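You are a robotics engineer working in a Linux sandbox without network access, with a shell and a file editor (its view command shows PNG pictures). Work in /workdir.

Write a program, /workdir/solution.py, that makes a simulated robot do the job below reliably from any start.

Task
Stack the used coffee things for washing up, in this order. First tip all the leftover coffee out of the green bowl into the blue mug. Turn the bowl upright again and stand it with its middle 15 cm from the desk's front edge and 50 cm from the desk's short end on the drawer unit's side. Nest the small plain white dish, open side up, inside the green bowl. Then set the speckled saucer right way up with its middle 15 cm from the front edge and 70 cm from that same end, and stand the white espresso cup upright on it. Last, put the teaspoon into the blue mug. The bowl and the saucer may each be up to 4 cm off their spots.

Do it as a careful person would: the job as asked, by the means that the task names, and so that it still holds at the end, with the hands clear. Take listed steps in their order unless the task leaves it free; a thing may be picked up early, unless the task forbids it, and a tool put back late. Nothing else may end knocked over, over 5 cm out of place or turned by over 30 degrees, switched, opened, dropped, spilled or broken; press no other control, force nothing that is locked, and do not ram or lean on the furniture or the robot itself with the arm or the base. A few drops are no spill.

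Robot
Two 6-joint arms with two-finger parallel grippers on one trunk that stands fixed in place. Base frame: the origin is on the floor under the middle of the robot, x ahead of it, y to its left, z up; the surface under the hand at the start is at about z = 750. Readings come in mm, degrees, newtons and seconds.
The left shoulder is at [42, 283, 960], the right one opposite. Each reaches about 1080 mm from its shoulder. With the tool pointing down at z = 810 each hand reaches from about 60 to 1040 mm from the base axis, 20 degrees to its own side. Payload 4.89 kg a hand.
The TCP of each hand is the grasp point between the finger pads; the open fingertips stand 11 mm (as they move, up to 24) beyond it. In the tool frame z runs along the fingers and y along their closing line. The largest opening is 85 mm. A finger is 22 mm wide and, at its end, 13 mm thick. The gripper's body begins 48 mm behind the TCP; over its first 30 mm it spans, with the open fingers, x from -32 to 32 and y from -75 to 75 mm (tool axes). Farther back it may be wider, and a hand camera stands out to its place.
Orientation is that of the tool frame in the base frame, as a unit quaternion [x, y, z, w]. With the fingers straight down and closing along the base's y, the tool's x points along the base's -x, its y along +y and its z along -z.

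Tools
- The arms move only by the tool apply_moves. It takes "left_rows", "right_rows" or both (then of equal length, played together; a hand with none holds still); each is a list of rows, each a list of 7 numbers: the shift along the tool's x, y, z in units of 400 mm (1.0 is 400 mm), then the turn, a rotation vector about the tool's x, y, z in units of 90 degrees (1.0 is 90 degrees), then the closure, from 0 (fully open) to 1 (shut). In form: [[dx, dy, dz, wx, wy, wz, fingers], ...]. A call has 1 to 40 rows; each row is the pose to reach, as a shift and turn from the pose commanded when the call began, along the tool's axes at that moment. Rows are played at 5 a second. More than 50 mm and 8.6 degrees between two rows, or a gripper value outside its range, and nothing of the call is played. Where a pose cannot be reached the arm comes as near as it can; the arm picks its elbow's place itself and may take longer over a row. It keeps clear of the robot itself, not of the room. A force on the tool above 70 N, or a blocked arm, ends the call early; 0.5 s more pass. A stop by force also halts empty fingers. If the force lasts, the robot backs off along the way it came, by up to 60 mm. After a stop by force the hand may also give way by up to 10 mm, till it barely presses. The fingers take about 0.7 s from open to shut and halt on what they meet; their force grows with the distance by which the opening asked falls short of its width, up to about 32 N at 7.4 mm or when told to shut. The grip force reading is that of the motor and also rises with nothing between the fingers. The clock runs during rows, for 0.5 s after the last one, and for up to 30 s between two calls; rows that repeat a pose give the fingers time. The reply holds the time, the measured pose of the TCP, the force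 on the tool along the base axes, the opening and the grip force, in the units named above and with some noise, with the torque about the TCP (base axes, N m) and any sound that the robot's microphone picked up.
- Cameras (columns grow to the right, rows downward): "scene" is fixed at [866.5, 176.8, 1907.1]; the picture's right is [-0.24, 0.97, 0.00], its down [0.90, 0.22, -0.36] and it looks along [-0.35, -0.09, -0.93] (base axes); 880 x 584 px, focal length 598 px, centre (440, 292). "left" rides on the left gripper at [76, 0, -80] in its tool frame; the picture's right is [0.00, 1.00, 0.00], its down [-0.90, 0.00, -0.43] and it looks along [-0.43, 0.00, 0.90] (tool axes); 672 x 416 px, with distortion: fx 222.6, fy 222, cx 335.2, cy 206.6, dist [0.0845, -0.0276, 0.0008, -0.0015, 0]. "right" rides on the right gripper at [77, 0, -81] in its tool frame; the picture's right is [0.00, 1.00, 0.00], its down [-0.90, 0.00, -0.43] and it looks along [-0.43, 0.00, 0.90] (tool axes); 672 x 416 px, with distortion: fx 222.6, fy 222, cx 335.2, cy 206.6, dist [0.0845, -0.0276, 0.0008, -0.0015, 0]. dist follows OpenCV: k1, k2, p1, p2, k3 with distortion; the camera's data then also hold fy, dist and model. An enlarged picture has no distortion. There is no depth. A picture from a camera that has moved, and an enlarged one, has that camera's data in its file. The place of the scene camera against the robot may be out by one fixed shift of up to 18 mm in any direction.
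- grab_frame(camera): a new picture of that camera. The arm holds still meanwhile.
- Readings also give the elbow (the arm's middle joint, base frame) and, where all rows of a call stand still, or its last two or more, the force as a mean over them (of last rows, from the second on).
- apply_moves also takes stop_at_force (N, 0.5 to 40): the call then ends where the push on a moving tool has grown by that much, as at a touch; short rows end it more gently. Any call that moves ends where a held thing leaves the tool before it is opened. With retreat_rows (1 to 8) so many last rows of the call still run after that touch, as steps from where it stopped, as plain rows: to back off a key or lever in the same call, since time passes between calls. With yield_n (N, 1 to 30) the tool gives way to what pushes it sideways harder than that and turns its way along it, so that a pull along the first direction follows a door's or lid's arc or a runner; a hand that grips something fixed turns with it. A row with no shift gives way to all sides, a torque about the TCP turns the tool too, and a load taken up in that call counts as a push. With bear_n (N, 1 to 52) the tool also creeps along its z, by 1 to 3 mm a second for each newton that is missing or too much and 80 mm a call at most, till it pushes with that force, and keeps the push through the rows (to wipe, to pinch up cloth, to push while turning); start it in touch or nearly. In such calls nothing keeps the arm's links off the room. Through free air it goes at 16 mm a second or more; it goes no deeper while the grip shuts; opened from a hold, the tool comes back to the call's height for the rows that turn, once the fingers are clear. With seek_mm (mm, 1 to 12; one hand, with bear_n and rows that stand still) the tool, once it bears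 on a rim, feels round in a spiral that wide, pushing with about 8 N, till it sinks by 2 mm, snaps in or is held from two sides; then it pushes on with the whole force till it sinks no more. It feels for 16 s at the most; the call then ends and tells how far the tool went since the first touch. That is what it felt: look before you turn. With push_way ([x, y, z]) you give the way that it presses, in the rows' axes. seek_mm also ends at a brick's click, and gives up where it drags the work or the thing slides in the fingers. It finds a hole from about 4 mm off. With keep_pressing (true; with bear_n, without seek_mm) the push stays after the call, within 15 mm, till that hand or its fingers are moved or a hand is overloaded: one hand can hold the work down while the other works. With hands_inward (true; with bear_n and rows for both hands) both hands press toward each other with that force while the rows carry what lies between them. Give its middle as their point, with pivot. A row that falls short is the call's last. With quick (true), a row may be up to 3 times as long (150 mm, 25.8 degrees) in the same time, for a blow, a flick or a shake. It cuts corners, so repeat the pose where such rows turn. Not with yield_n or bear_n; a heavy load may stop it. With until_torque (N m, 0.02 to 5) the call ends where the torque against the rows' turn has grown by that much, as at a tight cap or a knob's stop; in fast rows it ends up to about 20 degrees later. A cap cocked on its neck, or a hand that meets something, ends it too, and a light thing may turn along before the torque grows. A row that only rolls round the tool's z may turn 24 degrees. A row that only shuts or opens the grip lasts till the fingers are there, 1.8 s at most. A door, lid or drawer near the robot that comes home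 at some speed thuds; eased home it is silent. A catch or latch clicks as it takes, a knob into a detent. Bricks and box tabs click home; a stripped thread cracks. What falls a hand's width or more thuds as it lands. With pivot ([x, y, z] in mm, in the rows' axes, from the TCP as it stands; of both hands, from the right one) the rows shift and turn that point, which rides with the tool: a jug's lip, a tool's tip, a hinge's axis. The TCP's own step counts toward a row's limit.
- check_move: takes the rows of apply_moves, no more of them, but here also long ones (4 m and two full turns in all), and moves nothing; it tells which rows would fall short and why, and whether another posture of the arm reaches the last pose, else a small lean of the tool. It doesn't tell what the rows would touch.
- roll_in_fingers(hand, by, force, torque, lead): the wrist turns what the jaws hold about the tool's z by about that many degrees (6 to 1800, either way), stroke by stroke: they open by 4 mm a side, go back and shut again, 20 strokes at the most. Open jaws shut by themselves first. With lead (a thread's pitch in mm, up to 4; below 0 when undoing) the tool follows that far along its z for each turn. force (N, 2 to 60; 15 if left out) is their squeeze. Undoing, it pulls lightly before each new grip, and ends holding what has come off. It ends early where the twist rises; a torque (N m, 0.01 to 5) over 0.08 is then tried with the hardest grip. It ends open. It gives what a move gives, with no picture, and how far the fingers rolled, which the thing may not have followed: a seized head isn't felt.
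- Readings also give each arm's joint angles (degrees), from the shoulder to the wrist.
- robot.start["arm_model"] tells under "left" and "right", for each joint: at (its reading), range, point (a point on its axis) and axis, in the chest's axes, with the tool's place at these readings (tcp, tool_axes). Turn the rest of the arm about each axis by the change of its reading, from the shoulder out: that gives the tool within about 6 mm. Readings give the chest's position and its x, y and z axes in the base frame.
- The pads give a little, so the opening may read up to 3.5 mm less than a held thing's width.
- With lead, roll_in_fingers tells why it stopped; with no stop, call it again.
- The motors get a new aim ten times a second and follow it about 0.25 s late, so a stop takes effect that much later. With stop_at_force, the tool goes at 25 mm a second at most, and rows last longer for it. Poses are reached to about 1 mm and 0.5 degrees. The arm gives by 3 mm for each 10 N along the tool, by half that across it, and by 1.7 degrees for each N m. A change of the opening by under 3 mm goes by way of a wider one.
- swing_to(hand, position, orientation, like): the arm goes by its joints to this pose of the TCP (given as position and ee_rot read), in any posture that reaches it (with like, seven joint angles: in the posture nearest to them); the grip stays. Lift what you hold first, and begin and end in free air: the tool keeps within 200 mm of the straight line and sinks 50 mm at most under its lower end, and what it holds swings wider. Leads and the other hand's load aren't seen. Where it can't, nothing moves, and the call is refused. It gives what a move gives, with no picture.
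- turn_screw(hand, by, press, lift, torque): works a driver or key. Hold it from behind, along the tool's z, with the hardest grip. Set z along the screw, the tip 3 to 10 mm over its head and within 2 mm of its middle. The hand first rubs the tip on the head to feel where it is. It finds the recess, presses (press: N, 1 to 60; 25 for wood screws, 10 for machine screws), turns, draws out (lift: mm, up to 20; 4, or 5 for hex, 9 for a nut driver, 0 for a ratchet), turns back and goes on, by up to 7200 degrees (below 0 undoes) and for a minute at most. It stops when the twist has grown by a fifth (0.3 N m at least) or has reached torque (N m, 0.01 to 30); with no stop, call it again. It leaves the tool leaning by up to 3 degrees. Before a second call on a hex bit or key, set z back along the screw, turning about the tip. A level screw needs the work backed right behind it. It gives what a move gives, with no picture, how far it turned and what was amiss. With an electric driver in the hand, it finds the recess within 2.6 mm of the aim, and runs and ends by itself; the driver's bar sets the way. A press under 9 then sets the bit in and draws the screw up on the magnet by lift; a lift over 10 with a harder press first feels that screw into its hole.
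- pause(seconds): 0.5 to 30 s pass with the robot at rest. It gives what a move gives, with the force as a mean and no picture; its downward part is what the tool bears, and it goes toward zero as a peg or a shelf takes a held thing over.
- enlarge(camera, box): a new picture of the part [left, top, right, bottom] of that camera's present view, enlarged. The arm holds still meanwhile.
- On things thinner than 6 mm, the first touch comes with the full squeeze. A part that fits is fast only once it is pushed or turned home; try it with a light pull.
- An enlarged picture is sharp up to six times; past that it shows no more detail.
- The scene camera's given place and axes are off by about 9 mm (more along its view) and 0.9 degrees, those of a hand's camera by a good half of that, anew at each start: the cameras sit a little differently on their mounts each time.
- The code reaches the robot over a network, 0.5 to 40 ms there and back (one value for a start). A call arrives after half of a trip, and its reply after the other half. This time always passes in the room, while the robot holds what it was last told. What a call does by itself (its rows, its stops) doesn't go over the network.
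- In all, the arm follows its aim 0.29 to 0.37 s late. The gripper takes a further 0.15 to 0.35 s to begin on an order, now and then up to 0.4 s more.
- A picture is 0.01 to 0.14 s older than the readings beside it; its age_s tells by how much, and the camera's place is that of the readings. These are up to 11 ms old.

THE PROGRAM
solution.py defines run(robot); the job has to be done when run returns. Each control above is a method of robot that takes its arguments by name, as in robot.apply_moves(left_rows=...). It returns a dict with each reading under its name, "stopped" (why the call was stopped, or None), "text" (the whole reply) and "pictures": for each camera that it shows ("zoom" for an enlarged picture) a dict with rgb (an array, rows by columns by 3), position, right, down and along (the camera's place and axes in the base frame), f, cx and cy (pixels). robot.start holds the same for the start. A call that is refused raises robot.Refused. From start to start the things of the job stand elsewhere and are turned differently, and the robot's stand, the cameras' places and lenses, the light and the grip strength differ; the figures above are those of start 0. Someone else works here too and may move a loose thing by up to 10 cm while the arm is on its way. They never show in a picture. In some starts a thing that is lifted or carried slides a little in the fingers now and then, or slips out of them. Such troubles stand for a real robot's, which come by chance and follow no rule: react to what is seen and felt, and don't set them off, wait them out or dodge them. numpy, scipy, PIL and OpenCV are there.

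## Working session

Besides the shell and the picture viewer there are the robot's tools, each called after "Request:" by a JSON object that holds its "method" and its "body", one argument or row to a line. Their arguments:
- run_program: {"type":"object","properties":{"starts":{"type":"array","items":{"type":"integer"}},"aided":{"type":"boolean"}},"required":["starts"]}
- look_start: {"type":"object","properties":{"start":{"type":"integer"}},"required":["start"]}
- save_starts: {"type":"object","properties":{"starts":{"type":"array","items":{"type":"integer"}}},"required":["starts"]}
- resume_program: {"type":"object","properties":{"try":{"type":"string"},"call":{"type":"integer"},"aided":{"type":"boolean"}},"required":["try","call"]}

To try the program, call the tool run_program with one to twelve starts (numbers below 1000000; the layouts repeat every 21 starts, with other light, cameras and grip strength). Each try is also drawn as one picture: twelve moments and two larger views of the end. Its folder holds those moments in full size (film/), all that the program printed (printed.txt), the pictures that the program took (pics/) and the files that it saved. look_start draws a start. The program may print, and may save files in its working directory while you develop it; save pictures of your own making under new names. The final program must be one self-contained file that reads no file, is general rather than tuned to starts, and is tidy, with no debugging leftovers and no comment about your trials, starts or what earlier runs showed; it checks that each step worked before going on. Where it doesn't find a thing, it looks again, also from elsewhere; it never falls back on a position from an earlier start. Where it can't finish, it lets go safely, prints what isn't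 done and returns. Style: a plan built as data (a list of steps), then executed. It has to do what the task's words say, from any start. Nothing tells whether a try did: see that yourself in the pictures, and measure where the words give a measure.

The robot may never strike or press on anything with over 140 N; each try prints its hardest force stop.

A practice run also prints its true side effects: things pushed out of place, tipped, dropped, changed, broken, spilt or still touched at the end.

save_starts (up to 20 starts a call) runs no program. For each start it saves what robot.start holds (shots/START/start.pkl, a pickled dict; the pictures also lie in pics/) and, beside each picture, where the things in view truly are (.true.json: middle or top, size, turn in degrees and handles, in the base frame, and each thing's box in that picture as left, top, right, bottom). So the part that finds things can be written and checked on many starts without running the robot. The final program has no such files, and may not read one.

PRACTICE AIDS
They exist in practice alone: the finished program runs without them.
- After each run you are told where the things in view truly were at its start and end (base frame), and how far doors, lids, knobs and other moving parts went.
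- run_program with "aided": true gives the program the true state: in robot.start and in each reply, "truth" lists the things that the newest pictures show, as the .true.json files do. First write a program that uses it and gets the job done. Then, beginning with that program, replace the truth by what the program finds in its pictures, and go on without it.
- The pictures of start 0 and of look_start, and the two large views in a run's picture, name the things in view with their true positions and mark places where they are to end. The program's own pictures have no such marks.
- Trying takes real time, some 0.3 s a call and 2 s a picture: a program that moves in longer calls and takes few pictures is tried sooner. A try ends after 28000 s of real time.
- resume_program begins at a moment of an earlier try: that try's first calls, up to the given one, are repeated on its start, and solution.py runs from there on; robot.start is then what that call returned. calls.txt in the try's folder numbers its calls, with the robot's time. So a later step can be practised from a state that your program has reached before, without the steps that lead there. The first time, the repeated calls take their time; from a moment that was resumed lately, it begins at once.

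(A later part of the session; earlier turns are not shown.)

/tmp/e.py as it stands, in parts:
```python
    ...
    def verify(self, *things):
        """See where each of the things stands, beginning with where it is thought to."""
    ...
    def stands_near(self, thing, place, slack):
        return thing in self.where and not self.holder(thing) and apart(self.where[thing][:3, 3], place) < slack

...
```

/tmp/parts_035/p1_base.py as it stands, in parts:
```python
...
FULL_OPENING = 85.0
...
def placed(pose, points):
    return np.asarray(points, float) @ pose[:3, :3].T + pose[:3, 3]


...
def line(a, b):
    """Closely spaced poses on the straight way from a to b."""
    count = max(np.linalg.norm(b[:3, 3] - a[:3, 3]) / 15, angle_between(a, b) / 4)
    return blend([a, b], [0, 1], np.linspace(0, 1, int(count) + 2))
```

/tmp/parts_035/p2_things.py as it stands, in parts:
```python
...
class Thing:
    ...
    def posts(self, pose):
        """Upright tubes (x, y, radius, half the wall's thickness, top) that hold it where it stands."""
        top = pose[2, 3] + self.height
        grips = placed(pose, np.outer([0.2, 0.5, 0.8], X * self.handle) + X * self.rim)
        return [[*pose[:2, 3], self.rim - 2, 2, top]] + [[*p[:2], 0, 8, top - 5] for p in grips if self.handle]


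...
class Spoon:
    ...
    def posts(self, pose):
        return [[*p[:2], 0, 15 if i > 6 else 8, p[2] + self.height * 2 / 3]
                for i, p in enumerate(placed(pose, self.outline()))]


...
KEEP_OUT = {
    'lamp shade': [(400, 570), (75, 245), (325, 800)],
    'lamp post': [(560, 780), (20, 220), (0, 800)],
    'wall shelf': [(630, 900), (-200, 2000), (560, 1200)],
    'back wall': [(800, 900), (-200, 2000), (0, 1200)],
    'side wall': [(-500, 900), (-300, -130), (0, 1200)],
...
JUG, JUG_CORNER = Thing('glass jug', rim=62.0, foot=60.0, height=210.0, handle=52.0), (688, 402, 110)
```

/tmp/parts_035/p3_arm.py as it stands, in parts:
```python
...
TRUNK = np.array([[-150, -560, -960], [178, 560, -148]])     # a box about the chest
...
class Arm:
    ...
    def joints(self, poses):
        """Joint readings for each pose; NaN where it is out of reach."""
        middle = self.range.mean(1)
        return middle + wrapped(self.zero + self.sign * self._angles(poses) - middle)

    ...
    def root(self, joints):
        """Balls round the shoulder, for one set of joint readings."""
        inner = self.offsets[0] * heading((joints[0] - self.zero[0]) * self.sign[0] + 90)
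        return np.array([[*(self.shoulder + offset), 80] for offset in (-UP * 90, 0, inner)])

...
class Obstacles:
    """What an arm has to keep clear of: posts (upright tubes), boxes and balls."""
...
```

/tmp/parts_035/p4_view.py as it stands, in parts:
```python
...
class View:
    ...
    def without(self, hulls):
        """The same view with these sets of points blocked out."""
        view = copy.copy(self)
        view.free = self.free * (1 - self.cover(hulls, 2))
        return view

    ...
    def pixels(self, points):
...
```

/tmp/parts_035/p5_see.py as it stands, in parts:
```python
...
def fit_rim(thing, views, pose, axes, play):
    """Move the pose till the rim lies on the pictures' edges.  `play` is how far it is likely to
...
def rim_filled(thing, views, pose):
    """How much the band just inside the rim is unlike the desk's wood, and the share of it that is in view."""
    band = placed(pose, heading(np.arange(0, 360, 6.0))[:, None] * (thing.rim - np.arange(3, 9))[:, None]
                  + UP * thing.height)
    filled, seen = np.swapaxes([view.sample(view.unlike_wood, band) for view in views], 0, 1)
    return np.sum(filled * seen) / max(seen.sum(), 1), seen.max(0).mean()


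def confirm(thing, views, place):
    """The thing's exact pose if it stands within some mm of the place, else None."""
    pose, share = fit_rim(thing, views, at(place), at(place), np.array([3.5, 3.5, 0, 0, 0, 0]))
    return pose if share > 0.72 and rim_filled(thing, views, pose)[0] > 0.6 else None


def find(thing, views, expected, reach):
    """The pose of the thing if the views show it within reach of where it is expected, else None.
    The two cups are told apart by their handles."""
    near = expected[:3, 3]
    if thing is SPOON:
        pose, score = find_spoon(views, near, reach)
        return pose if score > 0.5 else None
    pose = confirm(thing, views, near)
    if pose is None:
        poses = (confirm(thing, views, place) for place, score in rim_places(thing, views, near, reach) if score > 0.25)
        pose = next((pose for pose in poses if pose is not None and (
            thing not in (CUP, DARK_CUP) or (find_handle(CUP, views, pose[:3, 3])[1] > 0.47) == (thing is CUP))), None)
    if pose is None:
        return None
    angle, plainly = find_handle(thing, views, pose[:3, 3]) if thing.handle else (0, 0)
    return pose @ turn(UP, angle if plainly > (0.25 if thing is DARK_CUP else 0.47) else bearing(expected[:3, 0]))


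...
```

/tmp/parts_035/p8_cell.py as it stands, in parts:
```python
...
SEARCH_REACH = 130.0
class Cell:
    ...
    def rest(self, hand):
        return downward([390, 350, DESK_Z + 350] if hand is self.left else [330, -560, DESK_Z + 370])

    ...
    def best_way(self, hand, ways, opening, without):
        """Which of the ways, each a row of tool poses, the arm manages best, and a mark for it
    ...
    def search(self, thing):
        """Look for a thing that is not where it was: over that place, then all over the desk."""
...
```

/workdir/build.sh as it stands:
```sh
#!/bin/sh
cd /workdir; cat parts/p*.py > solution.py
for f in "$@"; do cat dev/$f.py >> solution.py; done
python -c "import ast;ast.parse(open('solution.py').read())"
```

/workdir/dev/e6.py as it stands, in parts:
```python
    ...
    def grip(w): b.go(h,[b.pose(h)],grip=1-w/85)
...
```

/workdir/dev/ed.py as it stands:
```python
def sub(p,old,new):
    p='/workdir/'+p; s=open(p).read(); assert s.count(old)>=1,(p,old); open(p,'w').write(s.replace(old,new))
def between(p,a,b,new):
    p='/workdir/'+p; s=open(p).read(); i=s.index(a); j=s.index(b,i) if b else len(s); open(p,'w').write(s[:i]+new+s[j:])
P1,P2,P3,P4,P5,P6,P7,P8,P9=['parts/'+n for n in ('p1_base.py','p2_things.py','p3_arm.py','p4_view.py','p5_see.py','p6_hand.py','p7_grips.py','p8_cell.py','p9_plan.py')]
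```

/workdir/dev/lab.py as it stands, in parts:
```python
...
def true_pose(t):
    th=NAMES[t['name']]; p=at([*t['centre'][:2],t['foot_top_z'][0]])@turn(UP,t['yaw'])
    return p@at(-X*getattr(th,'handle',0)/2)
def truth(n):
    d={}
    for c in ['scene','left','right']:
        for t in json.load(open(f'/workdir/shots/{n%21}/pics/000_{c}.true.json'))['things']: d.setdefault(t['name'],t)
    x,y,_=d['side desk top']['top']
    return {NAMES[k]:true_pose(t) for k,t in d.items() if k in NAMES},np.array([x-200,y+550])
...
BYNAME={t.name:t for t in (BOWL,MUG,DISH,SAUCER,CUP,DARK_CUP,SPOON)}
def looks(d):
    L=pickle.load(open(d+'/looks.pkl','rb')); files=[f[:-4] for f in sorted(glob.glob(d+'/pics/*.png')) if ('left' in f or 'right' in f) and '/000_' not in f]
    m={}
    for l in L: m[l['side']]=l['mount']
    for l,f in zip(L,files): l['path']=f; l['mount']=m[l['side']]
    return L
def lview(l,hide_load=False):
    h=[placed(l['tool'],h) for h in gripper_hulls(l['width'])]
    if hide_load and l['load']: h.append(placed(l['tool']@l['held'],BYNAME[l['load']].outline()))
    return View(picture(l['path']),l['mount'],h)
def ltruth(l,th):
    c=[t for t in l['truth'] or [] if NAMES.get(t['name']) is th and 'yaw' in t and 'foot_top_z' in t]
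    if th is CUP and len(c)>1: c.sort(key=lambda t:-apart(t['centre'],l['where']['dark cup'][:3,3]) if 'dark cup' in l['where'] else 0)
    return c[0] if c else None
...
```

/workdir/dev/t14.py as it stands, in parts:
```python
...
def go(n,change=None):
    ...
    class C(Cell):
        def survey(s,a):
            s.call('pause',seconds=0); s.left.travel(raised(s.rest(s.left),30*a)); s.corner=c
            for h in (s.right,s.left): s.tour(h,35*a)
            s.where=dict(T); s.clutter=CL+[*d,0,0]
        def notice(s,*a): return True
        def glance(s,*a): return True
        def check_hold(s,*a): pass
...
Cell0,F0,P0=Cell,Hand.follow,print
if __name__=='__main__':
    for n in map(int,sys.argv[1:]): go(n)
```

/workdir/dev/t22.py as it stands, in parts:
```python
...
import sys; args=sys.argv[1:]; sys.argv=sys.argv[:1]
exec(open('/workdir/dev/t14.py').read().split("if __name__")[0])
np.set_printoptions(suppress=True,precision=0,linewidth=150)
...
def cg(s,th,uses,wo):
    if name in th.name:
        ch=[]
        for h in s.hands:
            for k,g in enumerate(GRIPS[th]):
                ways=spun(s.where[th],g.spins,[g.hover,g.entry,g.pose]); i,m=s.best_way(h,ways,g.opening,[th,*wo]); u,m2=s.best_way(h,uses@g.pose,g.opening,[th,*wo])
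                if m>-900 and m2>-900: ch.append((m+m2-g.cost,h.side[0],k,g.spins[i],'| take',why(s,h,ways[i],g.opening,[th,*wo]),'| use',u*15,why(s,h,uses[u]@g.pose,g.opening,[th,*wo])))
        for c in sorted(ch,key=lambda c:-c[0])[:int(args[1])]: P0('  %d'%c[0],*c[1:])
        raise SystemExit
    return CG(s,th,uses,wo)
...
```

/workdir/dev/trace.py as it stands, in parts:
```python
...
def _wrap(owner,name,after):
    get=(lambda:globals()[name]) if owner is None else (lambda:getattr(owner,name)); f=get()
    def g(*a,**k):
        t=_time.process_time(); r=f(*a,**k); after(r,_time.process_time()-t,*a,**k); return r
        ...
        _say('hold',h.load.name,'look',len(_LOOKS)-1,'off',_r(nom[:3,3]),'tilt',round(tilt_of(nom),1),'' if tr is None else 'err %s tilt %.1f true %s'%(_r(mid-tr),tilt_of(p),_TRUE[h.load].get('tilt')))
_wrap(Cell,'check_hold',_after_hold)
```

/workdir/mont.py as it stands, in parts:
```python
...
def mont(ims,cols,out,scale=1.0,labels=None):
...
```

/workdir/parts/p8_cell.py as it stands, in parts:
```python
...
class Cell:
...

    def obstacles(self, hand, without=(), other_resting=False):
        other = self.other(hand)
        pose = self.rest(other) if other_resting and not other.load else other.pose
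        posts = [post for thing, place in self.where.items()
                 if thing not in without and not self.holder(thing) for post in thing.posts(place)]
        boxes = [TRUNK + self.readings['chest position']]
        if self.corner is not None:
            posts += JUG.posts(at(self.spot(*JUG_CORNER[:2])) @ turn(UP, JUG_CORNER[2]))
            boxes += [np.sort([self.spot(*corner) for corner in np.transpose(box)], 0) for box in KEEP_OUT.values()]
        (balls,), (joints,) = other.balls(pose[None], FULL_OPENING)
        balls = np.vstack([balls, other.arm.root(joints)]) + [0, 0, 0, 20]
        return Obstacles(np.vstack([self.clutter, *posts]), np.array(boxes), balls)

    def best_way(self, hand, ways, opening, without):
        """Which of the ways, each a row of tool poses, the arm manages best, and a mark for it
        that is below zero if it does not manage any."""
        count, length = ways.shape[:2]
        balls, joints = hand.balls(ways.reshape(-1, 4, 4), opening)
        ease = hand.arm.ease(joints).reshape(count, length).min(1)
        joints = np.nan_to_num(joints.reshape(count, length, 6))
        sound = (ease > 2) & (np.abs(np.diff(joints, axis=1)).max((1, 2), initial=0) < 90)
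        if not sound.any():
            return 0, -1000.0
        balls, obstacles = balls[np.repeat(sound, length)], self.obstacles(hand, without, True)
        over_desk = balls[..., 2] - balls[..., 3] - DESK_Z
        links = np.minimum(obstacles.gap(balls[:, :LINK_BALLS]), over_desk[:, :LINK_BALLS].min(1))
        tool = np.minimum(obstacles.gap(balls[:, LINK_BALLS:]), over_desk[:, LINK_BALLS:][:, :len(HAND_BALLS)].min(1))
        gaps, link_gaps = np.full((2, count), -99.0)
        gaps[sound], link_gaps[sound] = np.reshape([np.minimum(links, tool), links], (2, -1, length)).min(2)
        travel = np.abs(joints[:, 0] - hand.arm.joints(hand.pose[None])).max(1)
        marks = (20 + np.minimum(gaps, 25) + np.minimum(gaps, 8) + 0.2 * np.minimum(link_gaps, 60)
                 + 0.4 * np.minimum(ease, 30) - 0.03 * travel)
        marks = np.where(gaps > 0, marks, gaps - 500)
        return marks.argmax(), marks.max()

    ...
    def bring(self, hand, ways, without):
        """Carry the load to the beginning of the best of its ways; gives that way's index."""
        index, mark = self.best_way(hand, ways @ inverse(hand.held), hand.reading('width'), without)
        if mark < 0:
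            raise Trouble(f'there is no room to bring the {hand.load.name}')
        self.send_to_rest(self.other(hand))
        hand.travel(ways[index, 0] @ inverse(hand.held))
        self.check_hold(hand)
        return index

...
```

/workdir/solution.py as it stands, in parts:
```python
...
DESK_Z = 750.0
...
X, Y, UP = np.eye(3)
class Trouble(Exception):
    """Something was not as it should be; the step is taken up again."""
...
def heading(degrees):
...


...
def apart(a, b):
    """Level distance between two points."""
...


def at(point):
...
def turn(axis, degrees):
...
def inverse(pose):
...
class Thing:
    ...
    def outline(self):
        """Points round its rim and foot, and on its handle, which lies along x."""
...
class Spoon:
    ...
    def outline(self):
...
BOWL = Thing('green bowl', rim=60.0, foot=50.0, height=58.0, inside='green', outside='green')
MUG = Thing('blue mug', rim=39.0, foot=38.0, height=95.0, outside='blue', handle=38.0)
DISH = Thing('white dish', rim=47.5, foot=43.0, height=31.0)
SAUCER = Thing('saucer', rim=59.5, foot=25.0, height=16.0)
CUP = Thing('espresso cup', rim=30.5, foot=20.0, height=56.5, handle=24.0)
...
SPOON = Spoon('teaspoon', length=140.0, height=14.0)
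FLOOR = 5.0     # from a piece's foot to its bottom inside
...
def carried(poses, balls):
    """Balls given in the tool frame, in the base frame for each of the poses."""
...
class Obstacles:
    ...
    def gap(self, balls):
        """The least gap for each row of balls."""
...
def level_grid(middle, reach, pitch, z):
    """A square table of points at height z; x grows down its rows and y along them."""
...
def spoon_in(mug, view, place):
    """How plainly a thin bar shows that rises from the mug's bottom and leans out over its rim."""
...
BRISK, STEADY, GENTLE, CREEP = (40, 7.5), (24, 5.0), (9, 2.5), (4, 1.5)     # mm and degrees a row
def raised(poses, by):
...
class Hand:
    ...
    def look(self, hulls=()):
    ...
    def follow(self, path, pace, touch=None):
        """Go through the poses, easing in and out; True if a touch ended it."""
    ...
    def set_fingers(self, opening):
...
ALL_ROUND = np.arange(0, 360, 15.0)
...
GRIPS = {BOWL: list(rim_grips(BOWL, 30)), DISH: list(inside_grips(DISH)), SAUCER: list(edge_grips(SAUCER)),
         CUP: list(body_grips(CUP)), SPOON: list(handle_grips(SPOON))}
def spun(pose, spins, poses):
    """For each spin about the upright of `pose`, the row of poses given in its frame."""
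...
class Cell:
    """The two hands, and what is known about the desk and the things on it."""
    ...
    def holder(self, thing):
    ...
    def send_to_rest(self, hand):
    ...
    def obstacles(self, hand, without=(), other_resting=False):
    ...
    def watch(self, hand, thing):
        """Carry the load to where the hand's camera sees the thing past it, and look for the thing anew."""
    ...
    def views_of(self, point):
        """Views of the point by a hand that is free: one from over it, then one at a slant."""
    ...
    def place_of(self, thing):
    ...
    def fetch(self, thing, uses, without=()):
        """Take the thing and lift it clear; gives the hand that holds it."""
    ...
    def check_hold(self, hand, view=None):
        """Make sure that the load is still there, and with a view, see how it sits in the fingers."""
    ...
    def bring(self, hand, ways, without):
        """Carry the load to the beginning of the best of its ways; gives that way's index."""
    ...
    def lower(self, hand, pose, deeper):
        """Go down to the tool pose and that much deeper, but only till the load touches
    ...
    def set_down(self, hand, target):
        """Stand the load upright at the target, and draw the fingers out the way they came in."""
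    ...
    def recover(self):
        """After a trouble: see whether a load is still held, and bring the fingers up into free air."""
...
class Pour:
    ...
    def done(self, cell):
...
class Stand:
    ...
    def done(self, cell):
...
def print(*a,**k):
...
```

```bash
cd /workdir; cat >> /tmp/e.py <<'EOF'
sub(P8,"""        self.where = {}
""","""        self.where = {}     # each thing's pose, as far as it is known
        self.seen = set()   # the things that were seen there since they were last touched
""")
sub(P8,"""            self.where[thing] = pose
        return pose is not None
""","""            self.where[thing] = pose
            self.seen.add(thing)
        return pose is not None
""")
sub(P8,"        return thing in self.where and not self.holder(thing) and apart(self.where[thing][:3, 3], place) < slack",
       "        return thing in self.seen and apart(self.where[thing][:3, 3], place) < slack")
sub(P8,"""            if self.holder(thing) or any(""","""            if any(""")
sub(P8,'''then all over the desk."""
''','''then all over the desk."""
        self.seen.discard(thing)
''')
sub(P8,"""        hand.follow(entry, STEADY)
""","""        self.seen.discard(thing)
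        hand.follow(entry, STEADY)
""")
sub(P8,"""            return self.holder(thing)
        for _ in range(4):
""","""            return self.holder(thing)
        self.free_hands()
        for upper in (DISH, CUP):
            if upper is not thing and self.stands_near(upper, self.place_of(thing)[:3, 3], 30):
                self.fetch(upper, self.spare_places(upper), [thing])
                self.free_hands()
        for _ in range(4):
""")
sub(P8,"self.bring(hand, np.concatenate([spun(top, ALL_ROUND, [at(-point)]) for point in sighted]), ())","self.bring(hand, np.concatenate([spun(top, ALL_ROUND, [at(-point)]) for point in sighted]))")
between(P8,"    def let_go(",None,'''    def spare_places(self, thing):
        """Ways to stand the thing in the middle of the desk."""
        places = level_grid(self.spot(380, 560), 140, 70, DESK_Z).reshape(-1, 3)
        return np.concatenate([ways_down(thing, place)[::3] for place in places])

    def free_hands(self):
        """Leave whatever is held on a free place."""
        for hand in self.hands:
            if hand.load:
                ways = self.spare_places(hand.load)
                self.set_down(hand, ways[self.bring(hand, ways), -1])

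    def let_go(self):
        self.free_hands()
        for hand in self.hands:
            self.send_to_rest(hand)


''')
sub(P7,"""    return np.array([pose @ turn(UP, spin) @ np.array(poses) for spin in spins])
""","""    return np.array([pose @ turn(UP, spin) @ np.array(poses) for spin in spins])


def ways_down(thing, place):
    \"\"\"Ways for the thing to come down on a place of the desk.\"\"\"
    return spun(at(place), ALL_ROUND, [at(UP * (28 + GRIPS[thing][0].droop)), np.eye(4)])
""")
# ---- steps
sub(P9,'''@dataclass
class Pour:
    """Tip all that is in the bowl into the mug; the bowl stays in the hand, upright again."""
    thing: Thing
''','''@dataclass(eq=False)
class Step:
    """do() acts, check() looks at what came of it, and holds() tells from all that has been seen
    whether the step is done."""
    thing: Thing

    def check(self, cell):
        if self.thing not in cell.seen and not cell.holder(self.thing):
            cell.verify(self.thing)


@dataclass(eq=False)
class Pour(Step):
    """Tip all that is in the bowl into the mug; the bowl stays in the hand, upright again."""
''')
sub(P9,"""    def done(self, cell):
        return self.emptied""","""    def holds(self, cell):
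        return self.emptied""")
between(P9,"@dataclass\nclass Stand:",None,'''@dataclass(eq=False)
class Stand(Step):
    """Stand a thing upright on a spot of the desk, or just beside it if something is in the way."""
    depth: float
    along: float

    def __str__(self):
        return (f'stand the {self.thing.name} {self.depth / 10:g} cm from the front edge '
                f'and {self.along / 10:g} cm from the end')

    def do(self, cell):
        spot = cell.spot(self.depth, self.along)
        others = cell.obstacles(cell.left, without=[self.thing], other_resting=True)
        places = spot + np.vstack([[0, 0, 0], 24 * heading(ALL_ROUND)])
        rims = np.column_stack([self.thing.outline(), np.zeros(len(self.thing.outline()))])
        gaps = others.gap(carried(np.array([at(place) for place in places]), rims))
        ways = ways_down(self.thing, places[np.argmax(np.minimum(gaps, 12))])
        hand = cell.fetch(self.thing, ways)
        target = ways[cell.bring(hand, ways), -1]
        cell.check_hold(hand, hand.look())
        cell.set_down(hand, target)

    def holds(self, cell):
        return cell.stands_near(self.thing, cell.spot(self.depth, self.along), 32)


@dataclass(eq=False)
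class Stack(Step):
    """Stand a thing upright on the middle of another one's bottom."""
    onto: Thing

    def __str__(self):
        return f'stand the {self.thing.name} in the {self.onto.name}'

    def seat(self, cell):
        return cell.place_of(self.onto)[:3, 3] + UP * FLOOR

    def ways(self, cell):
        return spun(at(self.seat(cell)), ALL_ROUND, [at(UP * (self.onto.height + 16)), np.eye(4)])

    def do(self, cell):
        aimed = self.seat(cell)
        hand = cell.fetch(self.thing, self.ways(cell), [self.onto])
        cell.watch(hand, self.onto)
        if apart(aimed, self.seat(cell)) > 15:
            raise Trouble(f'the {self.onto.name} is not where it was')
        ways = self.ways(cell)
        target = ways[cell.bring(hand, ways, [self.onto]), -1]
        cell.check_hold(hand, hand.look())
        cell.set_down(hand, target)

    def holds(self, cell):
        return self.onto in cell.seen and cell.stands_near(self.thing, self.seat(cell), 12)


@dataclass(eq=False)
class Insert(Step):
    """Put the spoon into the mug, bowl first."""
    into: Thing
    inside: bool = False

    def __str__(self):
        return f'put the {self.thing.name} into the {self.into.name}'

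    def ways(self, cell):
        slant = turn(Y, 68) @ at(-X * self.thing.length / 2)
        over, inside = at([10, 0, self.into.height + 20]) @ slant, at([15, 0, 38]) @ slant
        return spun(at(cell.place_of(self.into)[:3, 3]), ALL_ROUND, [over, inside])

    def do(self, cell):
        hand = cell.fetch(self.thing, self.ways(cell))
        cell.watch(hand, self.into)
        ways = self.ways(cell)
        cell.lower(hand, ways[cell.bring(hand, ways), -1] @ inverse(hand.held), 24)
        hand.load = None
        del cell.where[self.thing]
        hand.set_fingers(hand.grip.opening)
        hand.follow([hand.pose @ at(-25 * UP), raised(hand.pose @ at(-50 * UP), 50)], GENTLE)

    def check(self, cell):
        if self.thing not in cell.seen and not cell.holder(self.thing):
            mug = cell.place_of(self.into)[:3, 3]
            self.inside = any(spoon_in(self.into, view, mug) > 0.45 for view in cell.views_of(mug + UP * 60))
        if not self.inside:
            super().check(cell)

    def holds(self, cell):
        return self.inside


@dataclass(eq=False)
class Review:
    """Look once more at what was stacked, so that a step that has come undone is taken up again."""
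    things: list
    looked: bool = False

    def __str__(self):
        return 'look over the stacks once more'

    def do(self, cell):
        cell.verify(*self.things)

    def check(self, cell):
        self.looked = cell.seen.issuperset(self.things)

    def holds(self, cell):
        return self.looked


PLAN = [
    Pour(BOWL, into=MUG),
    Stand(BOWL, depth=150, along=500),
    Stack(DISH, onto=BOWL),
    Stand(SAUCER, depth=150, along=700),
    Stack(CUP, onto=SAUCER),
    Insert(SPOON, into=MUG),
    Review([SAUCER, CUP, BOWL, DISH]),
]
TRIES = 6


def attempt(cell, what, action, *arguments):
    """Run the action; after a trouble, get the hands into free air.  True if there was none."""
    try:
        action(*arguments)
        return True
    except Trouble as trouble:
        print(f'{what}: {trouble}')
        with contextlib.suppress(Trouble):
            cell.recover()
        return False


def execute(cell, plan):
    """Always take up the first step that does not hold.  Gives the steps that are left undone."""
    tries = Counter()
    while True:
        undone = [step for step in plan if not step.holds(cell)]
        if not undone or tries[undone[0]] == TRIES:
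            return undone
        step = undone[0]
        tries[step] += 1
        attempt(cell, step, step.do, cell)
        attempt(cell, step, step.check, cell)
        print(f'{"done" if step.holds(cell) else "not yet done"}: {step}')


def run(robot):
    cell, undone = Cell(robot), copy.deepcopy(PLAN)
    if any(attempt(cell, 'look over the desk', cell.survey, failures) for failures in range(3)):
        undone = execute(cell, undone)
    if not any(attempt(cell, 'let go', cell.let_go) for _ in range(3)):
        print('the hands could not be brought to rest')
    for step in undone:
        print(f'NOT DONE: {step}')
''')
sub(P1,"from functools import partial\n","")
sub(P1,"import math\n","import math\nfrom collections import Counter\n")
sub(P9,"copy.deepcopy(PLAN)","[copy.copy(step) for step in PLAN]")
EOF
python /tmp/e.py && ./build.sh && grep -n "partial\|def line\|line(" solution.py | head
```

```text
100:def line(a, b):
119:    def outline(self):
139:    def outline(self):
144:                for i, p in enumerate(placed(pose, self.outline()))]
537:        seen = seen * (1 - view.sample(view.cover([place + thing.outline()[:-1]], 3), points)[0])
668:    outlines = [placed(pose, thing.outline()) for thing, pose in known.items()]
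734:            points = placed(self.held, self.load.outline() - UP * self.grip.droop)
1033:        hulls = [placed(pose, other.outline()) for other, pose in poses.items() if other is not thing]
1293:            poses.append(raised(pose, self.into.height + gap - placed(pose, self.thing.outline())[:, 2].min()))
1338:        rims = np.column_stack([self.thing.outline(), np.zeros(len(self.thing.outline()))])
```

```bash
cd /workdir; cat > /tmp/e.py <<'EOF'
exec(open('/workdir/dev/ed.py').read())
between(P9,"""    def do(self, cell):
        spot = cell.spot""","        target = ways[cell.bring(hand, ways), -1]\n        cell.check_hold",'''    def ways(self, cell):
        places = cell.spot(self.depth, self.along) + np.vstack([[0, 0, 0], 24 * heading(ALL_ROUND)])
        x, y, tube, wall, _ = cell.posts([self.thing]).T
        gaps = (np.hypot(places[:, :1] - x, places[:, 1:2] - y) - tube - wall).min(1) - self.thing.rim
        return ways_down(self.thing, places[np.minimum(gaps, 12).argmax()])

    def do(self, cell):
        hand = cell.fetch(self.thing, self.ways(cell))
        ways = self.ways(cell)
''')
between(P8,"    def obstacles(","    def marks(",'''    def posts(self, without):
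        """Upright tubes round all that stands on the desk."""
        poses = {thing: pose for thing, pose in self.where.items() if thing not in without and not self.holder(thing)}
        if self.corner is not None:
            poses[JUG] = at(self.spot(*JUG_CORNER[:2])) @ turn(UP, JUG_CORNER[2])
        return np.vstack([self.clutter, *(thing.posts(pose) for thing, pose in poses.items())])

    def obstacles(self, hand, without=(), other_resting=False):
        other = self.other(hand)
        pose = self.rest(other) if other_resting and not other.load else other.pose
        boxes = [np.sort([self.spot(*corner) for corner in np.transpose(box)], 0)
                 for box in KEEP_OUT.values() if self.corner is not None]
        boxes.append(TRUNK + self.readings['chest position'])
        (balls,), (joints,) = other.balls(pose[None], FULL_OPENING)
        balls = np.vstack([balls, other.arm.root(joints)]) + [0, 0, 0, 20]
        return Obstacles(self.posts(without), np.array(boxes), balls)

''')
between(P1,"def line(a, b):",None,"")
sub('dev/t14.py',"        def notice(s,*a): return True\n        def glance(s,*a): return True","        def notice(s,th,*a): s.seen.add(th); return True\n        def glance(s,h,th): s.seen.add(th); return True")
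sub('dev/t14.py',"s.where=dict(T);","s.where=dict(T); s.seen=set(T);")
sub('dev/t22.py',"i,m=s.best_way(h,ways,g.opening,[th,*wo]); u,m2=s.best_way(h,uses@g.pose,g.opening,[th,*wo])","m=s.marks(h,ways,g.opening,[th,*wo]); m2=s.marks(h,uses@g.pose,g.opening,[th,*wo]); i,m,u,m2=m.argmax(),m.max(),m2.argmax(),m2.max()")
sub('dev/trace.py',"_wrap(Cell,'check_hold'","_wrap(Cell,'check_hold'")
EOF
python /tmp/e.py; tail -5 parts/p1_base.py | cat -A | tail -4; ./build.sh; sh dev/all14.sh; cat dev/fake.py
```

```text
        out[:, i, 3] = np.interp(where, knots, poses[:, i, 3])$
    return out$
$
$
0 199s 87calls cpu 14 bowl:r0/165 dish:l2/0 saucer:l1/195 cup:r4/-15 teaspoon:r0/0
1 206s 89calls cpu 87 bowl:r3/60 dish:l1/150 saucer:l0/285 cup:r3/180 teaspoon:r19/0
2 200s 87calls cpu 11 bowl:r3/120 dish:l3/135 saucer:l0/285 cup:r3/225 teaspoon:r18/0
3 200s 88calls cpu 13 bowl:r3/45 dish:l1/150 saucer:l0/285 cup:r3/180 teaspoon:l0/0
4 200s 88calls cpu 12 bowl:r0/345 dish:l2/345 saucer:l0/285 cup:r3/180 teaspoon:r24/0
5 201s 88calls cpu 11 bowl:r0/75 dish:l1/150 saucer:l0/285 cup:r3/180 teaspoon:r19/0
6 208s 89calls cpu 20 bowl:r3/330 dish:l6/15 saucer:l0/285 cup:r3/180 teaspoon:r1/0
7 210s 89calls cpu 13 bowl:r0/75 dish:l2/0 saucer:l1/195 cup:r3/15 teaspoon:l13/0
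8 206s 88calls cpu 13 bowl:r3/330 dish:l2/0 saucer:l1/195 cup:r3/180 teaspoon:l18/0
9 201s 88calls cpu 11 bowl:r0/345 dish:l2/345 saucer:l0/285 cup:r3/135 teaspoon:l13/0
10 199s 87calls cpu 9 bowl:r0/345 dish:l2/345 saucer:l1/195 cup:r3/180 teaspoon:r1/0
11 201s 87calls cpu 11 bowl:r3/330 dish:l3/135 saucer:l0/285 cup:r3/180 teaspoon:r0/0
12 202s 88calls cpu 11 bowl:r3/60 dish:l2/345 saucer:l0/285 cup:r3/180 teaspoon:l0/0
13 190s 85calls cpu 11 bowl:r0/270 dish:r3/135 saucer:r1/195 cup:r4/0 teaspoon:r18/0
14 206s 89calls cpu 11 bowl:r3/330 dish:l2/345 saucer:l0/285 cup:r3/180 teaspoon:l19/0
15 202s 88calls cpu 13 bowl:r3/330 dish:l2/0 saucer:l1/195 cup:r3/180 teaspoon:l0/0
16 190s 85calls cpu 10 bowl:r3/30 dish:r3/135 saucer:r1/195 cup:r4/0 teaspoon:r19/0
17 211s 88calls cpu 88 bowl:r3/315 dish:l3/15 saucer:l0/285 cup:r4/210 teaspoon:r0/0
18 199s 88calls cpu 12 bowl:r3/45 dish:l6/90 saucer:l0/285 cup:r3/180 teaspoon:r1/0
19 205s 88calls cpu 12 bowl:r0/30 dish:l3/135 saucer:l0/285 cup:r3/180 teaspoon:r18/0
20 194s 87calls cpu 12 bowl:r0/345 dish:l2/345 saucer:l0/285 cup:r3/180 teaspoon:r1/0
"""kinematic stand-in for the robot: moves the TCP as told"""
import pickle,json,numpy as np
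from scipy.spatial.transform import Rotation as Rot
class Fake:
    class Refused(Exception): pass
    def __init__(s,n):
        s.start=pickle.load(open(f'/workdir/shots/{n}/start.pkl','rb')); d={}
        for c in ['scene','left','right']:
            for t in json.load(open(f'/workdir/shots/{n}/pics/000_{c}.true.json'))['things']: d.setdefault(t['name'],t)
        s.start['truth']=list(d.values()); s.st=dict(s.start); s.calls=0
    def apply_moves(s,stop_at_force=None,**kw):
        s.calls+=1
        for k,rows in kw.items():
            h=k[:-5]; rows=np.array(rows); assert len(rows)<=40
            p=np.array(s.st[h+'_position']); R=Rot.from_quat(s.st[h+'_ee_rot'])
            P=np.vstack([[0,0,0],rows[:,:3]*400]); Q=Rot.from_rotvec(np.vstack([[0,0,0],rows[:,3:6]*90]),degrees=True)
            assert np.linalg.norm(np.diff(P,axis=0),axis=1).max()<50 and np.degrees((Q[:-1].inv()*Q[1:]).magnitude()).max()<8.6
            s.st[h+'_position']=list(p+R.apply(P[-1])); s.st[h+'_ee_rot']=list((R*Q[-1]).as_quat()); s.st[h+'_width']=85*(1-rows[-1,6])
        s.st['t']+=0.5+0.2*len(rows); s.st['stopped']=None
        return dict(s.st)
    def grab_frame(s,camera): return {'pictures':s.start['pictures']}
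    def pause(s,seconds): s.st['t']+=seconds; return dict(s.st)
```

```bash
cd /workdir; cat > dev/t23.py <<'EOF'
import sys; args=list(map(int,sys.argv[1:])); sys.argv=sys.argv[:1]
exec(open('/workdir/dev/t14.py').read().split("if __name__")[0])
def mover(seed):
    n=seed%21; rng=np.random.default_rng(seed); th=[BOWL,MUG,DISH,SAUCER,CUP,SPOON][seed//21%6]; c=truth(n)[1]; d=np.r_[c-c4,0]
    def change(T):
        T[JUG]=at([c[0]+688,c[1]-402,750])@turn(UP,110)
        posts=np.vstack([CL+[*d,0,0]]+[t.posts(p) for t,p in T.items() if t is not th]); del T[JUG]
        for _ in range(500):
            v=heading(rng.uniform(0,360))*rng.uniform(60,100); p=at(v)@T[th]; own=np.array(th.posts(p),float)
            g=(np.hypot(own[:,None,0]-posts[:,0],own[:,None,1]-posts[:,1])-posts[:,2]-posts[:,3]-own[:,None,2]-own[:,None,3]).min()
            dep=p[0,3]-c[0]; al=c[1]-p[1,3]
            if g>12 and 55<dep<745 and al<1040: break
        else: p=T[th]; v=np.zeros(3)
        T[th]=p; P0('seed',seed,th.name,v[:2].round(),'gap',round(g),'at',round(dep),round(al),end=' | ')
    return n,change
if len(args)==2 and args[1]>args[0]+3: args=range(*args)
for seed in args: go(*mover(seed))
EOF
(python dev/t23.py 0 63 > v/m1.txt 2>&1 & python dev/t23.py 63 126 > v/m2.txt 2>&1; wait); cat v/m1.txt v/m2.txt | grep -c seed;  cat v/m1.txt v/m2.txt | grep "not yet\|rror\|NOT" | cut -c1-260
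```

```text
Still running in the background as job /tmp/bash_jobs.1000/b5fdbd854c8e (pid 6658).
```

```bash
cd /workdir; cat > dev/t24.py <<'EOF'
exec(open('/workdir/dev/lab.py').read())
for d in sorted(glob.glob('runs/03[25]_*')):
    L=looks(d); out=[]
    for i,l in enumerate(L):
        w={BYNAME[k]:v for k,v in l['where'].items()}
        if l['load'] or CUP not in w or w[DISH][2,3]<752 or l['tool'][2,3]<920: continue
        for th in (BOWL,DISH)+((SAUCER,CUP) if w[CUP][2,3]>752 else ()):
            v=lview(l).without([placed(p,o.outline()) for o,p in w.items() if apart(p[:3,3],w[th][:3,3])>25])
            p=find(th,[v],w[th],10); t=ltruth(l,th); sh=fit_rim(th,[v],at(w[th][:3,3]),at(w[th][:3,3]),np.array([3.5,3.5,0,0,0,0]))[1]
            out.append('%d%s:%s'%(i,th.name.split()[-1][0],'-(%.1f)'%sh if p is None else '?' if t is None else '%.0f(%.1f)'%(apart(p[:3,3],true_pose(t)[:3,3]),sh)))
    print(d[5:],*out)
EOF
python dev/t24.py
```

```text
032_start17 18b:1(1.0) 18d:1(1.0) 22b:1(1.0) 22d:2(0.8) 27b:2(1.0) 27d:9(0.9) 27s:1(1.0) 27c:0(0.7) 31b:1(1.0) 31d:2(0.7) 31s:1(0.8) 31c:6(1.0)
032_start18 18b:2(1.0) 18d:1(1.0) 22b:2(1.0) 22d:1(0.8) 27b:1(1.0) 27d:2(0.7) 27s:0(1.0) 27c:1(0.9) 31b:4(1.0) 31d:5(0.8) 31s:5(0.9) 31c:7(1.0)
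032_start28 18b:2(1.0) 18d:2(1.0) 22b:-(0.0) 22d:-(0.0) 27b:1(1.0) 27d:0(0.8) 27s:0(0.9) 27c:4(0.8) 35b:-(0.0) 35d:-(0.0) 35s:2(1.0) 35c:3(1.0)
032_start6 18b:3(1.0) 18d:2(1.0) 22b:1(1.0) 22d:0(0.8) 27b:2(1.0) 27d:3(1.0) 27s:1(1.0) 27c:1(0.7) 31b:-(0.0) 31d:-(0.0) 31s:-(0.0) 31c:-(0.0)
035_start102 18b:2(1.0) 18d:1(1.0) 22b:1(1.0) 22d:1(0.9) 27b:0(1.0) 27d:1(1.0) 27s:1(1.0) 27c:0(0.8) 31b:-(0.0) 31d:-(0.0) 31s:-(0.0) 31c:-(0.0)
035_start110 24b:2(1.0) 24d:1(1.0) 28b:2(1.0) 28d:2(1.0) 33b:-(0.0) 33d:-(0.0) 33s:0(1.0) 33c:1(0.8) 37b:-(0.0) 37d:-(0.0) 37s:-(0.0) 37c:-(0.0)
035_start111 18b:0(1.0) 18d:1(1.0) 22b:0(1.0) 22d:1(1.0) 27b:-(0.0) 27d:-(0.0) 27s:1(1.0) 27c:-(0.6) 28b:-(0.0) 28d:-(0.0) 28s:1(1.0) 28c:1(0.9) 32b:-(0.0) 32d:-(0.0) 32s:-(0.0) 32c:-(0.0)
035_start112 22b:2(1.0) 22d:1(1.0) 26b:1(1.0) 26d:1(1.0) 31b:2(1.0) 31d:14(0.6) 31s:0(1.0) 31c:1(0.9) 35b:-(0.0) 35d:-(0.0) 35s:1(1.0) 35c:2(0.9)
035_start113 18b:2(1.0) 18d:3(1.0) 22b:-(0.0) 22d:-(0.0) 27b:3(1.0) 27d:-(0.6) 27s:1(1.0) 27c:1(0.8) 31b:-(0.0) 31d:-(0.0) 31s:-(0.0) 31c:-(0.0)
035_start114 18b:1(1.0) 18d:1(1.0) 22b:1(1.0) 22d:1(0.8) 27b:-(0.0) 27d:-(0.0) 27s:0(1.0) 27c:2(0.9) 31b:-(0.0) 31d:-(0.0) 31s:2(0.9) 31c:3(1.0)
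035_start119 18b:1(1.0) 18d:2(1.0) 22b:1(1.0) 22d:1(0.8) 27b:2(1.0) 27d:-(0.7) 27s:2(1.0) 27c:4(0.8) 31b:-(0.0) 31d:-(0.0) 31s:4(0.8) 31c:4(1.0)
035_start121 18b:2(1.0) 18d:1(1.0) 22b:1(1.0) 22d:1(0.9) 27b:-(0.0) 27d:-(0.0) 27s:2(1.0) 27c:-(0.6) 28b:-(0.0) 28d:8(1.0) 28s:2(1.0) 28c:2(1.0) 32b:-(0.0) 32d:-(0.0) 32s:-(0.0) 32c:-(0.0)
```

```bash
cd /workdir; cat /tmp/bash_jobs.1000/b5fdbd854c8e/stdout; python - <<'EOF'
exec(open('/workdir/dev/lab.py').read())
ims=[]
for d,i in (('035_start111',27),('035_start111',28),('035_start121',27),('035_start121',28),('032_start17',27),('032_start6',27)):
    l=looks('runs/'+d)[i]; v=lview(l); u=v.pixels(l['where']['espresso cup'][:3,3]+UP*40).astype(int)
    im=np.pad(v.rgb[...,::-1],((100,100),(100,100),(0,0)))[u[1]+20:u[1]+180,u[0]+20:u[0]+180]
    ims.append(cv2.resize(im,None,fx=2.5,fy=2.5,interpolation=cv2.INTER_CUBIC))
l=looks('runs/032_start18')[31]; v=lview(l); u=v.pixels(l['where']['blue mug'][:3,3]+UP*80).astype(int)
ims.append(cv2.resize(np.pad(v.rgb[...,::-1],((100,100),(100,100),(0,0)))[u[1]+20:u[1]+180,u[0]+20:u[0]+180],None,fx=2.5,fy=2.5,interpolation=cv2.INTER_CUBIC))
mont(ims,4,'v/a.png',0.8)
EOF
```

```text
100
TypeError: cannot unpack non-iterable NoneType object
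seed 106 teaspoon [61. -7.] gap 59 at 591 583 | 1 220s 95calls cpu 164 bowl:r3/60 dish:l1/150 saucer:l0/285 cup:r3/180 teaspoon:l20/0 put the teaspoon into the blue mug: there is no room to bring the teaspoon not yet done: put the teaspoon into the blue mug pu
```

View /workdir/v/a.png

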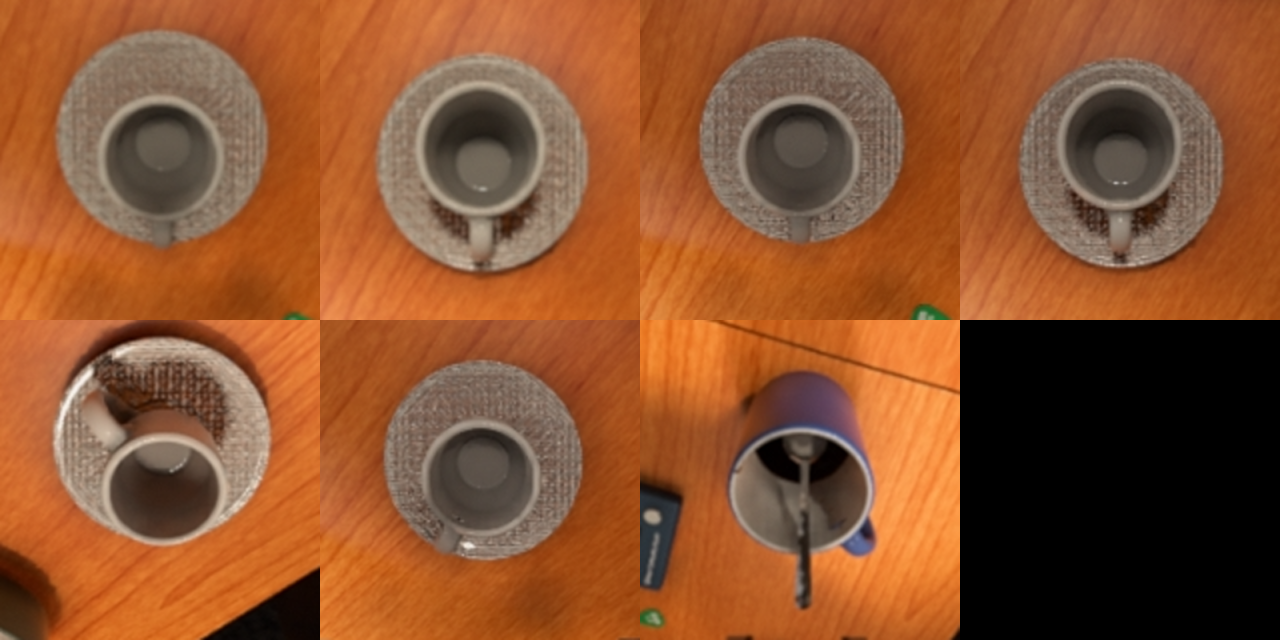

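```bash
cd /workdir; tail -22 v/m1.txt | cut -c1-200; grep "seed 106" v/m2.txt | cut -c1-900; cat > dev/t24.py <<'EOF'
exec(open('/workdir/dev/lab.py').read())
import dataclasses
IN=dataclasses.replace(CUP,rim=27.5); P=np.array([3.5,3.5,0,0,0,0]); res={0:[],1:[]}
for d in sorted(glob.glob('runs/03[25]_*')+glob.glob('runs/027_*')):
    L=looks(d)
    for i,l in enumerate(L):
        w={BYNAME[k]:v for k,v in l['where'].items()}
        if l['load'] or SAUCER not in w or CUP not in w or apart(l['tool'][:3,3],w[SAUCER][:3,3])>110 or l['tool'][2,3]<900: continue
        t=ltruth(l,CUP); s=ltruth(l,SAUCER)
        if not s: continue
        on=int(bool(t) and apart(t['centre'],s['centre'])<25); p=at(w[SAUCER][:3,3]+UP*5); v=lview(l)
        res[on].append([round(fit_rim(th,[v],p,p,P)[1],2) for th in (CUP,IN)])
for k in res: print(k,sorted((float(a),float(b)) for a,b in res[k]))
EOF
python dev/t24.py
```

```text
seed 27 blue mug [53. 50.] gap 45 at 164 939 | 6 206s 89calls cpu 21 bowl:r3/330 dish:l6/15 saucer:l0/285 cup:r3/180 teaspoon:r1/0
seed 28 blue mug [ 57. -77.] gap 42 at 179 948 | 7 208s 88calls cpu 13 bowl:r0/75 dish:l2/0 saucer:l1/195 cup:r3/15 teaspoon:l13/0
seed 29 blue mug [76. 25.] gap 73 at 169 923 | 8 217s 89calls cpu 33 bowl:r0/75 dish:l2/0 saucer:l1/195 cup:r3/180 teaspoon:l18/0
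seed 30 blue mug [ 7. 77.] gap 102 at 140 829 | 9 203s 88calls cpu 22 bowl:r0/345 dish:l2/345 saucer:r0/0 cup:r3/135 teaspoon:l13/0
seed 31 blue mug [ 51. -36.] gap 94 at 148 873 | 10 199s 87calls cpu 12 bowl:r0/345 dish:l2/345 saucer:l1/195 cup:r3/180 teaspoon:r1/0
seed 32 blue mug [ 85. -18.] gap 90 at 429 1029 | 11 203s 87calls cpu 10 bowl:r3/330 dish:l3/135 saucer:l0/285 cup:r3/180 teaspoon:r0/0
seed 33 blue mug [ 59. -38.] gap 103 at 147 965 | 12 204s 88calls cpu 12 bowl:r3/60 dish:l2/345 saucer:l0/285 cup:r3/180 teaspoon:l0/0
seed 34 blue mug [ 4. 86.] gap 51 at 204 775 | 13 190s 85calls cpu 14 bowl:r0/270 dish:r3/135 saucer:r1/195 cup:r2/0 teaspoon:r18/0
seed 35 blue mug [ 90. -39.] gap 86 at 126 944 | Traceback (most recent call last):
  File "/workdir/dev/t23.py", line 17, in <module>
    for seed in args: go(*mover(seed))
                      ~~^^^^^^^^^^^^^^
  File "<string>", line 25, in go
  File "job", line 646, in run
  File "job", line 639, in execute
  File "job", line 620, in attempt
  File "job", line 580, in check
  File "job", line 440, in check
  File "job", line 254, in verify
  File "job", line 287, in place_of
  File "job", line 276, in search
TypeError: cannot unpack non-iterable NoneType object
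seed 106 teaspoon [61. -7.] gap 59 at 591 583 | 1 220s 95calls cpu 164 bowl:r3/60 dish:l1/150 saucer:l0/285 cup:r3/180 teaspoon:l20/0 put the teaspoon into the blue mug: there is no room to bring the teaspoon not yet done: put the teaspoon into the blue mug put the teaspoon into the blue mug: there is no room to bring the teaspoon not yet done: put the teaspoon into the blue mug put the teaspoon into the blue mug: there is no room to bring the teaspoon not yet done: put the teaspoon into the blue mug put the teaspoon into the blue mug: there is no room to bring the teaspoon not yet done: put the teaspoon into the blue mug put the teaspoon into the blue mug: there is no room to bring the teaspoon not yet done: put the teaspoon into the blue mug put the teaspoon into the blue mug: there is no room to bring the teaspoon not yet done: put the teaspoon into the blue mug NOT DONE: put the teas
0 [(0.09, 0.09), (0.31, 0.32), (0.32, 0.31), (0.32, 0.32), (0.33, 0.32), (0.34, 0.3), (0.34, 0.32), (0.34, 0.33), (0.34, 0.33), (0.34, 0.34), (0.34, 0.34), (0.34, 0.34), (0.36, 0.32), (0.39, 0.33), (0.41, 0.34), (0.41, 0.43), (0.41, 0.47), (0.44, 0.13)]
1 [(0.57, 0.54), (0.64, 0.56), (0.64, 0.79), (0.72, 0.88), (0.74, 0.71), (0.76, 0.77), (0.77, 0.86), (0.78, 0.71), (0.78, 0.82), (0.79, 0.74), (0.8, 0.87), (0.84, 0.9), (0.86, 0.84), (0.88, 0.82), (0.93, 0.89), (0.93, 0.9), (0.96, 0.8), (1.0, 0.86)]
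```

```bash
cd /workdir; cat > dev/t25.py <<'EOF'
import sys,traceback; src25=open('/workdir/dev/t23.py').read().split('if len(args)==2')[0]; exec(src25)
A0=attempt
def attempt(cell,what,action,*a):
    def act(*a):
        try: action(*a)
        except Trouble as t:
            P0(t,[f.name for f in traceback.extract_tb(sys.exc_info()[2])],[(h.side,h.pose[:3,3].round().tolist(),h.arm.joints(h.pose[None]).round().tolist()) for h in cell.hands]); P0(LAST[-1].round()); raise SystemExit
    return A0(cell,what,act,*a)
LAST=[]; M0=Cell.marks
def marks(s,*a): r=M0(s,*a); LAST.append(r); return r
Cell.marks=marks
for seed in args:
    try: go(*mover(seed))
    except SystemExit: pass
    except TypeError: P0('type',LAST[-1].round(),LAST[-2].round())
EOF
python dev/t25.py 35 & python dev/t25.py 106 > v/2.txt; wait; cat v/2.txt
```

```text
seed 35 blue mug [ 90. -39.] gap 86 at 126 944 | type [75. 75. 75. 75. 75. 75. 75. 75. 75. 75. 75. 72. 63. 62. 69. 71. 72. 73.
 73. 74. 74. 74. 75. 75.] [-599.   nan   nan   nan   nan   nan   nan   nan   nan -599.   nan   nan
   nan   nan   nan   nan   nan -599. -599. -599. -599. -599. -599. -599.]
seed 106 teaspoon [61. -7.] gap 59 at 591 583 | there is no room to bring the teaspoon ['act', 'do', 'bring'] [('left', [346.0, -245.0, 909.0], [[58.0, 31.0, 91.0, 139.0, 94.0, -137.0]]), ('right', [330.0, -560.0, 1120.0], [[-54.0, -31.0, 115.0, 85.0, 90.0, -54.0]])]
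[-599. -599. -599.   51. -599. -599. -558. -599. -599. -599. -599. -535.
 -554. -618. -599. -599. -599. -599. -599. -599. -599. -599. -599. -599.]
```

```bash
cd /workdir; cat > /tmp/e.py <<'EOF'
exec(open('/workdir/dev/ed.py').read())
sub(P8,"hand.arm.joints(hand.pose[None])).max(1)","np.nan_to_num(hand.arm.joints(hand.pose[None]))).max(1)")
sub(P8,"""                marks += self.marks(hand, uses @ grip.pose, grip.opening, [thing, *without]).max() - grip.cost
""","""                best, *spare = np.sort(self.marks(hand, uses @ grip.pose, grip.opening, [thing, *without]))[:-4:-1]
                marks += best + np.clip(spare, 0, 50).sum() / 10 - grip.cost
""")
sub(P1,'''taken up again."""
''','''taken up again."""


class AwkwardGrip(Trouble):
    """The load cannot be brought to its place the way it is held."""
''')
sub(P8,"raise Trouble(f'there is no room to bring","raise AwkwardGrip(f'there is no room to bring")
sub(P9,"""            cell.recover()
""","""            cell.recover()
            if isinstance(trouble, AwkwardGrip):
                cell.free_hands()
""")
between(P8,"    def verify(","    def stands_near(",'''    def verify(self, thing):
        """See where the thing stands, beginning with where it is thought to."""
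        place = self.place_of(thing)[:3, 3]
        if not any(self.notice(thing, [view], place, SEARCH_REACH) for view in self.views_of(place)):
            self.search(thing)

''')
sub(P9,"""        cell.verify(*self.things)
""","""        for thing in self.things:
            cell.verify(thing)
""")
between(P5,"def confirm(","def find(",'''def confirm(thing, views, place, least=0.72):
    """The thing's exact pose if it stands within some mm of the place, else None."""
    pose, share = fit_rim(thing, views, at(place), at(place), np.array([3.5, 3.5, 0, 0, 0, 0]))
    return pose if share > least and rim_filled(thing, views, pose)[0] > 0.6 else None


''')
sub(P5,"""    pose = confirm(thing, views, near)
""","""    white_on_white = thing is CUP and near[2] > DESK_Z + 1
    pose = confirm(thing, views, near, 0.53) if white_on_white else confirm(thing, views, near)
""")
EOF
python /tmp/e.py; ./build.sh; (python dev/t23.py 35 63 > v/m1.txt 2>&1;python dev/t23.py 126 168 >> v/m1.txt 2>&1 ) & (python dev/t23.py 106 > v/m2.txt 2>&1; python dev/t23.py 168 252 >> v/m2.txt 2>&1 ); wait; cat v/m1.txt v/m2.txt | grep -c seed;  cat v/m1.txt v/m2.txt | grep "not yet\|rror\|NOT" | cut -c1-260
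```

```text
Still running in the background as job /tmp/bash_jobs.1000/51da57d2c123 (pid 7025).
```

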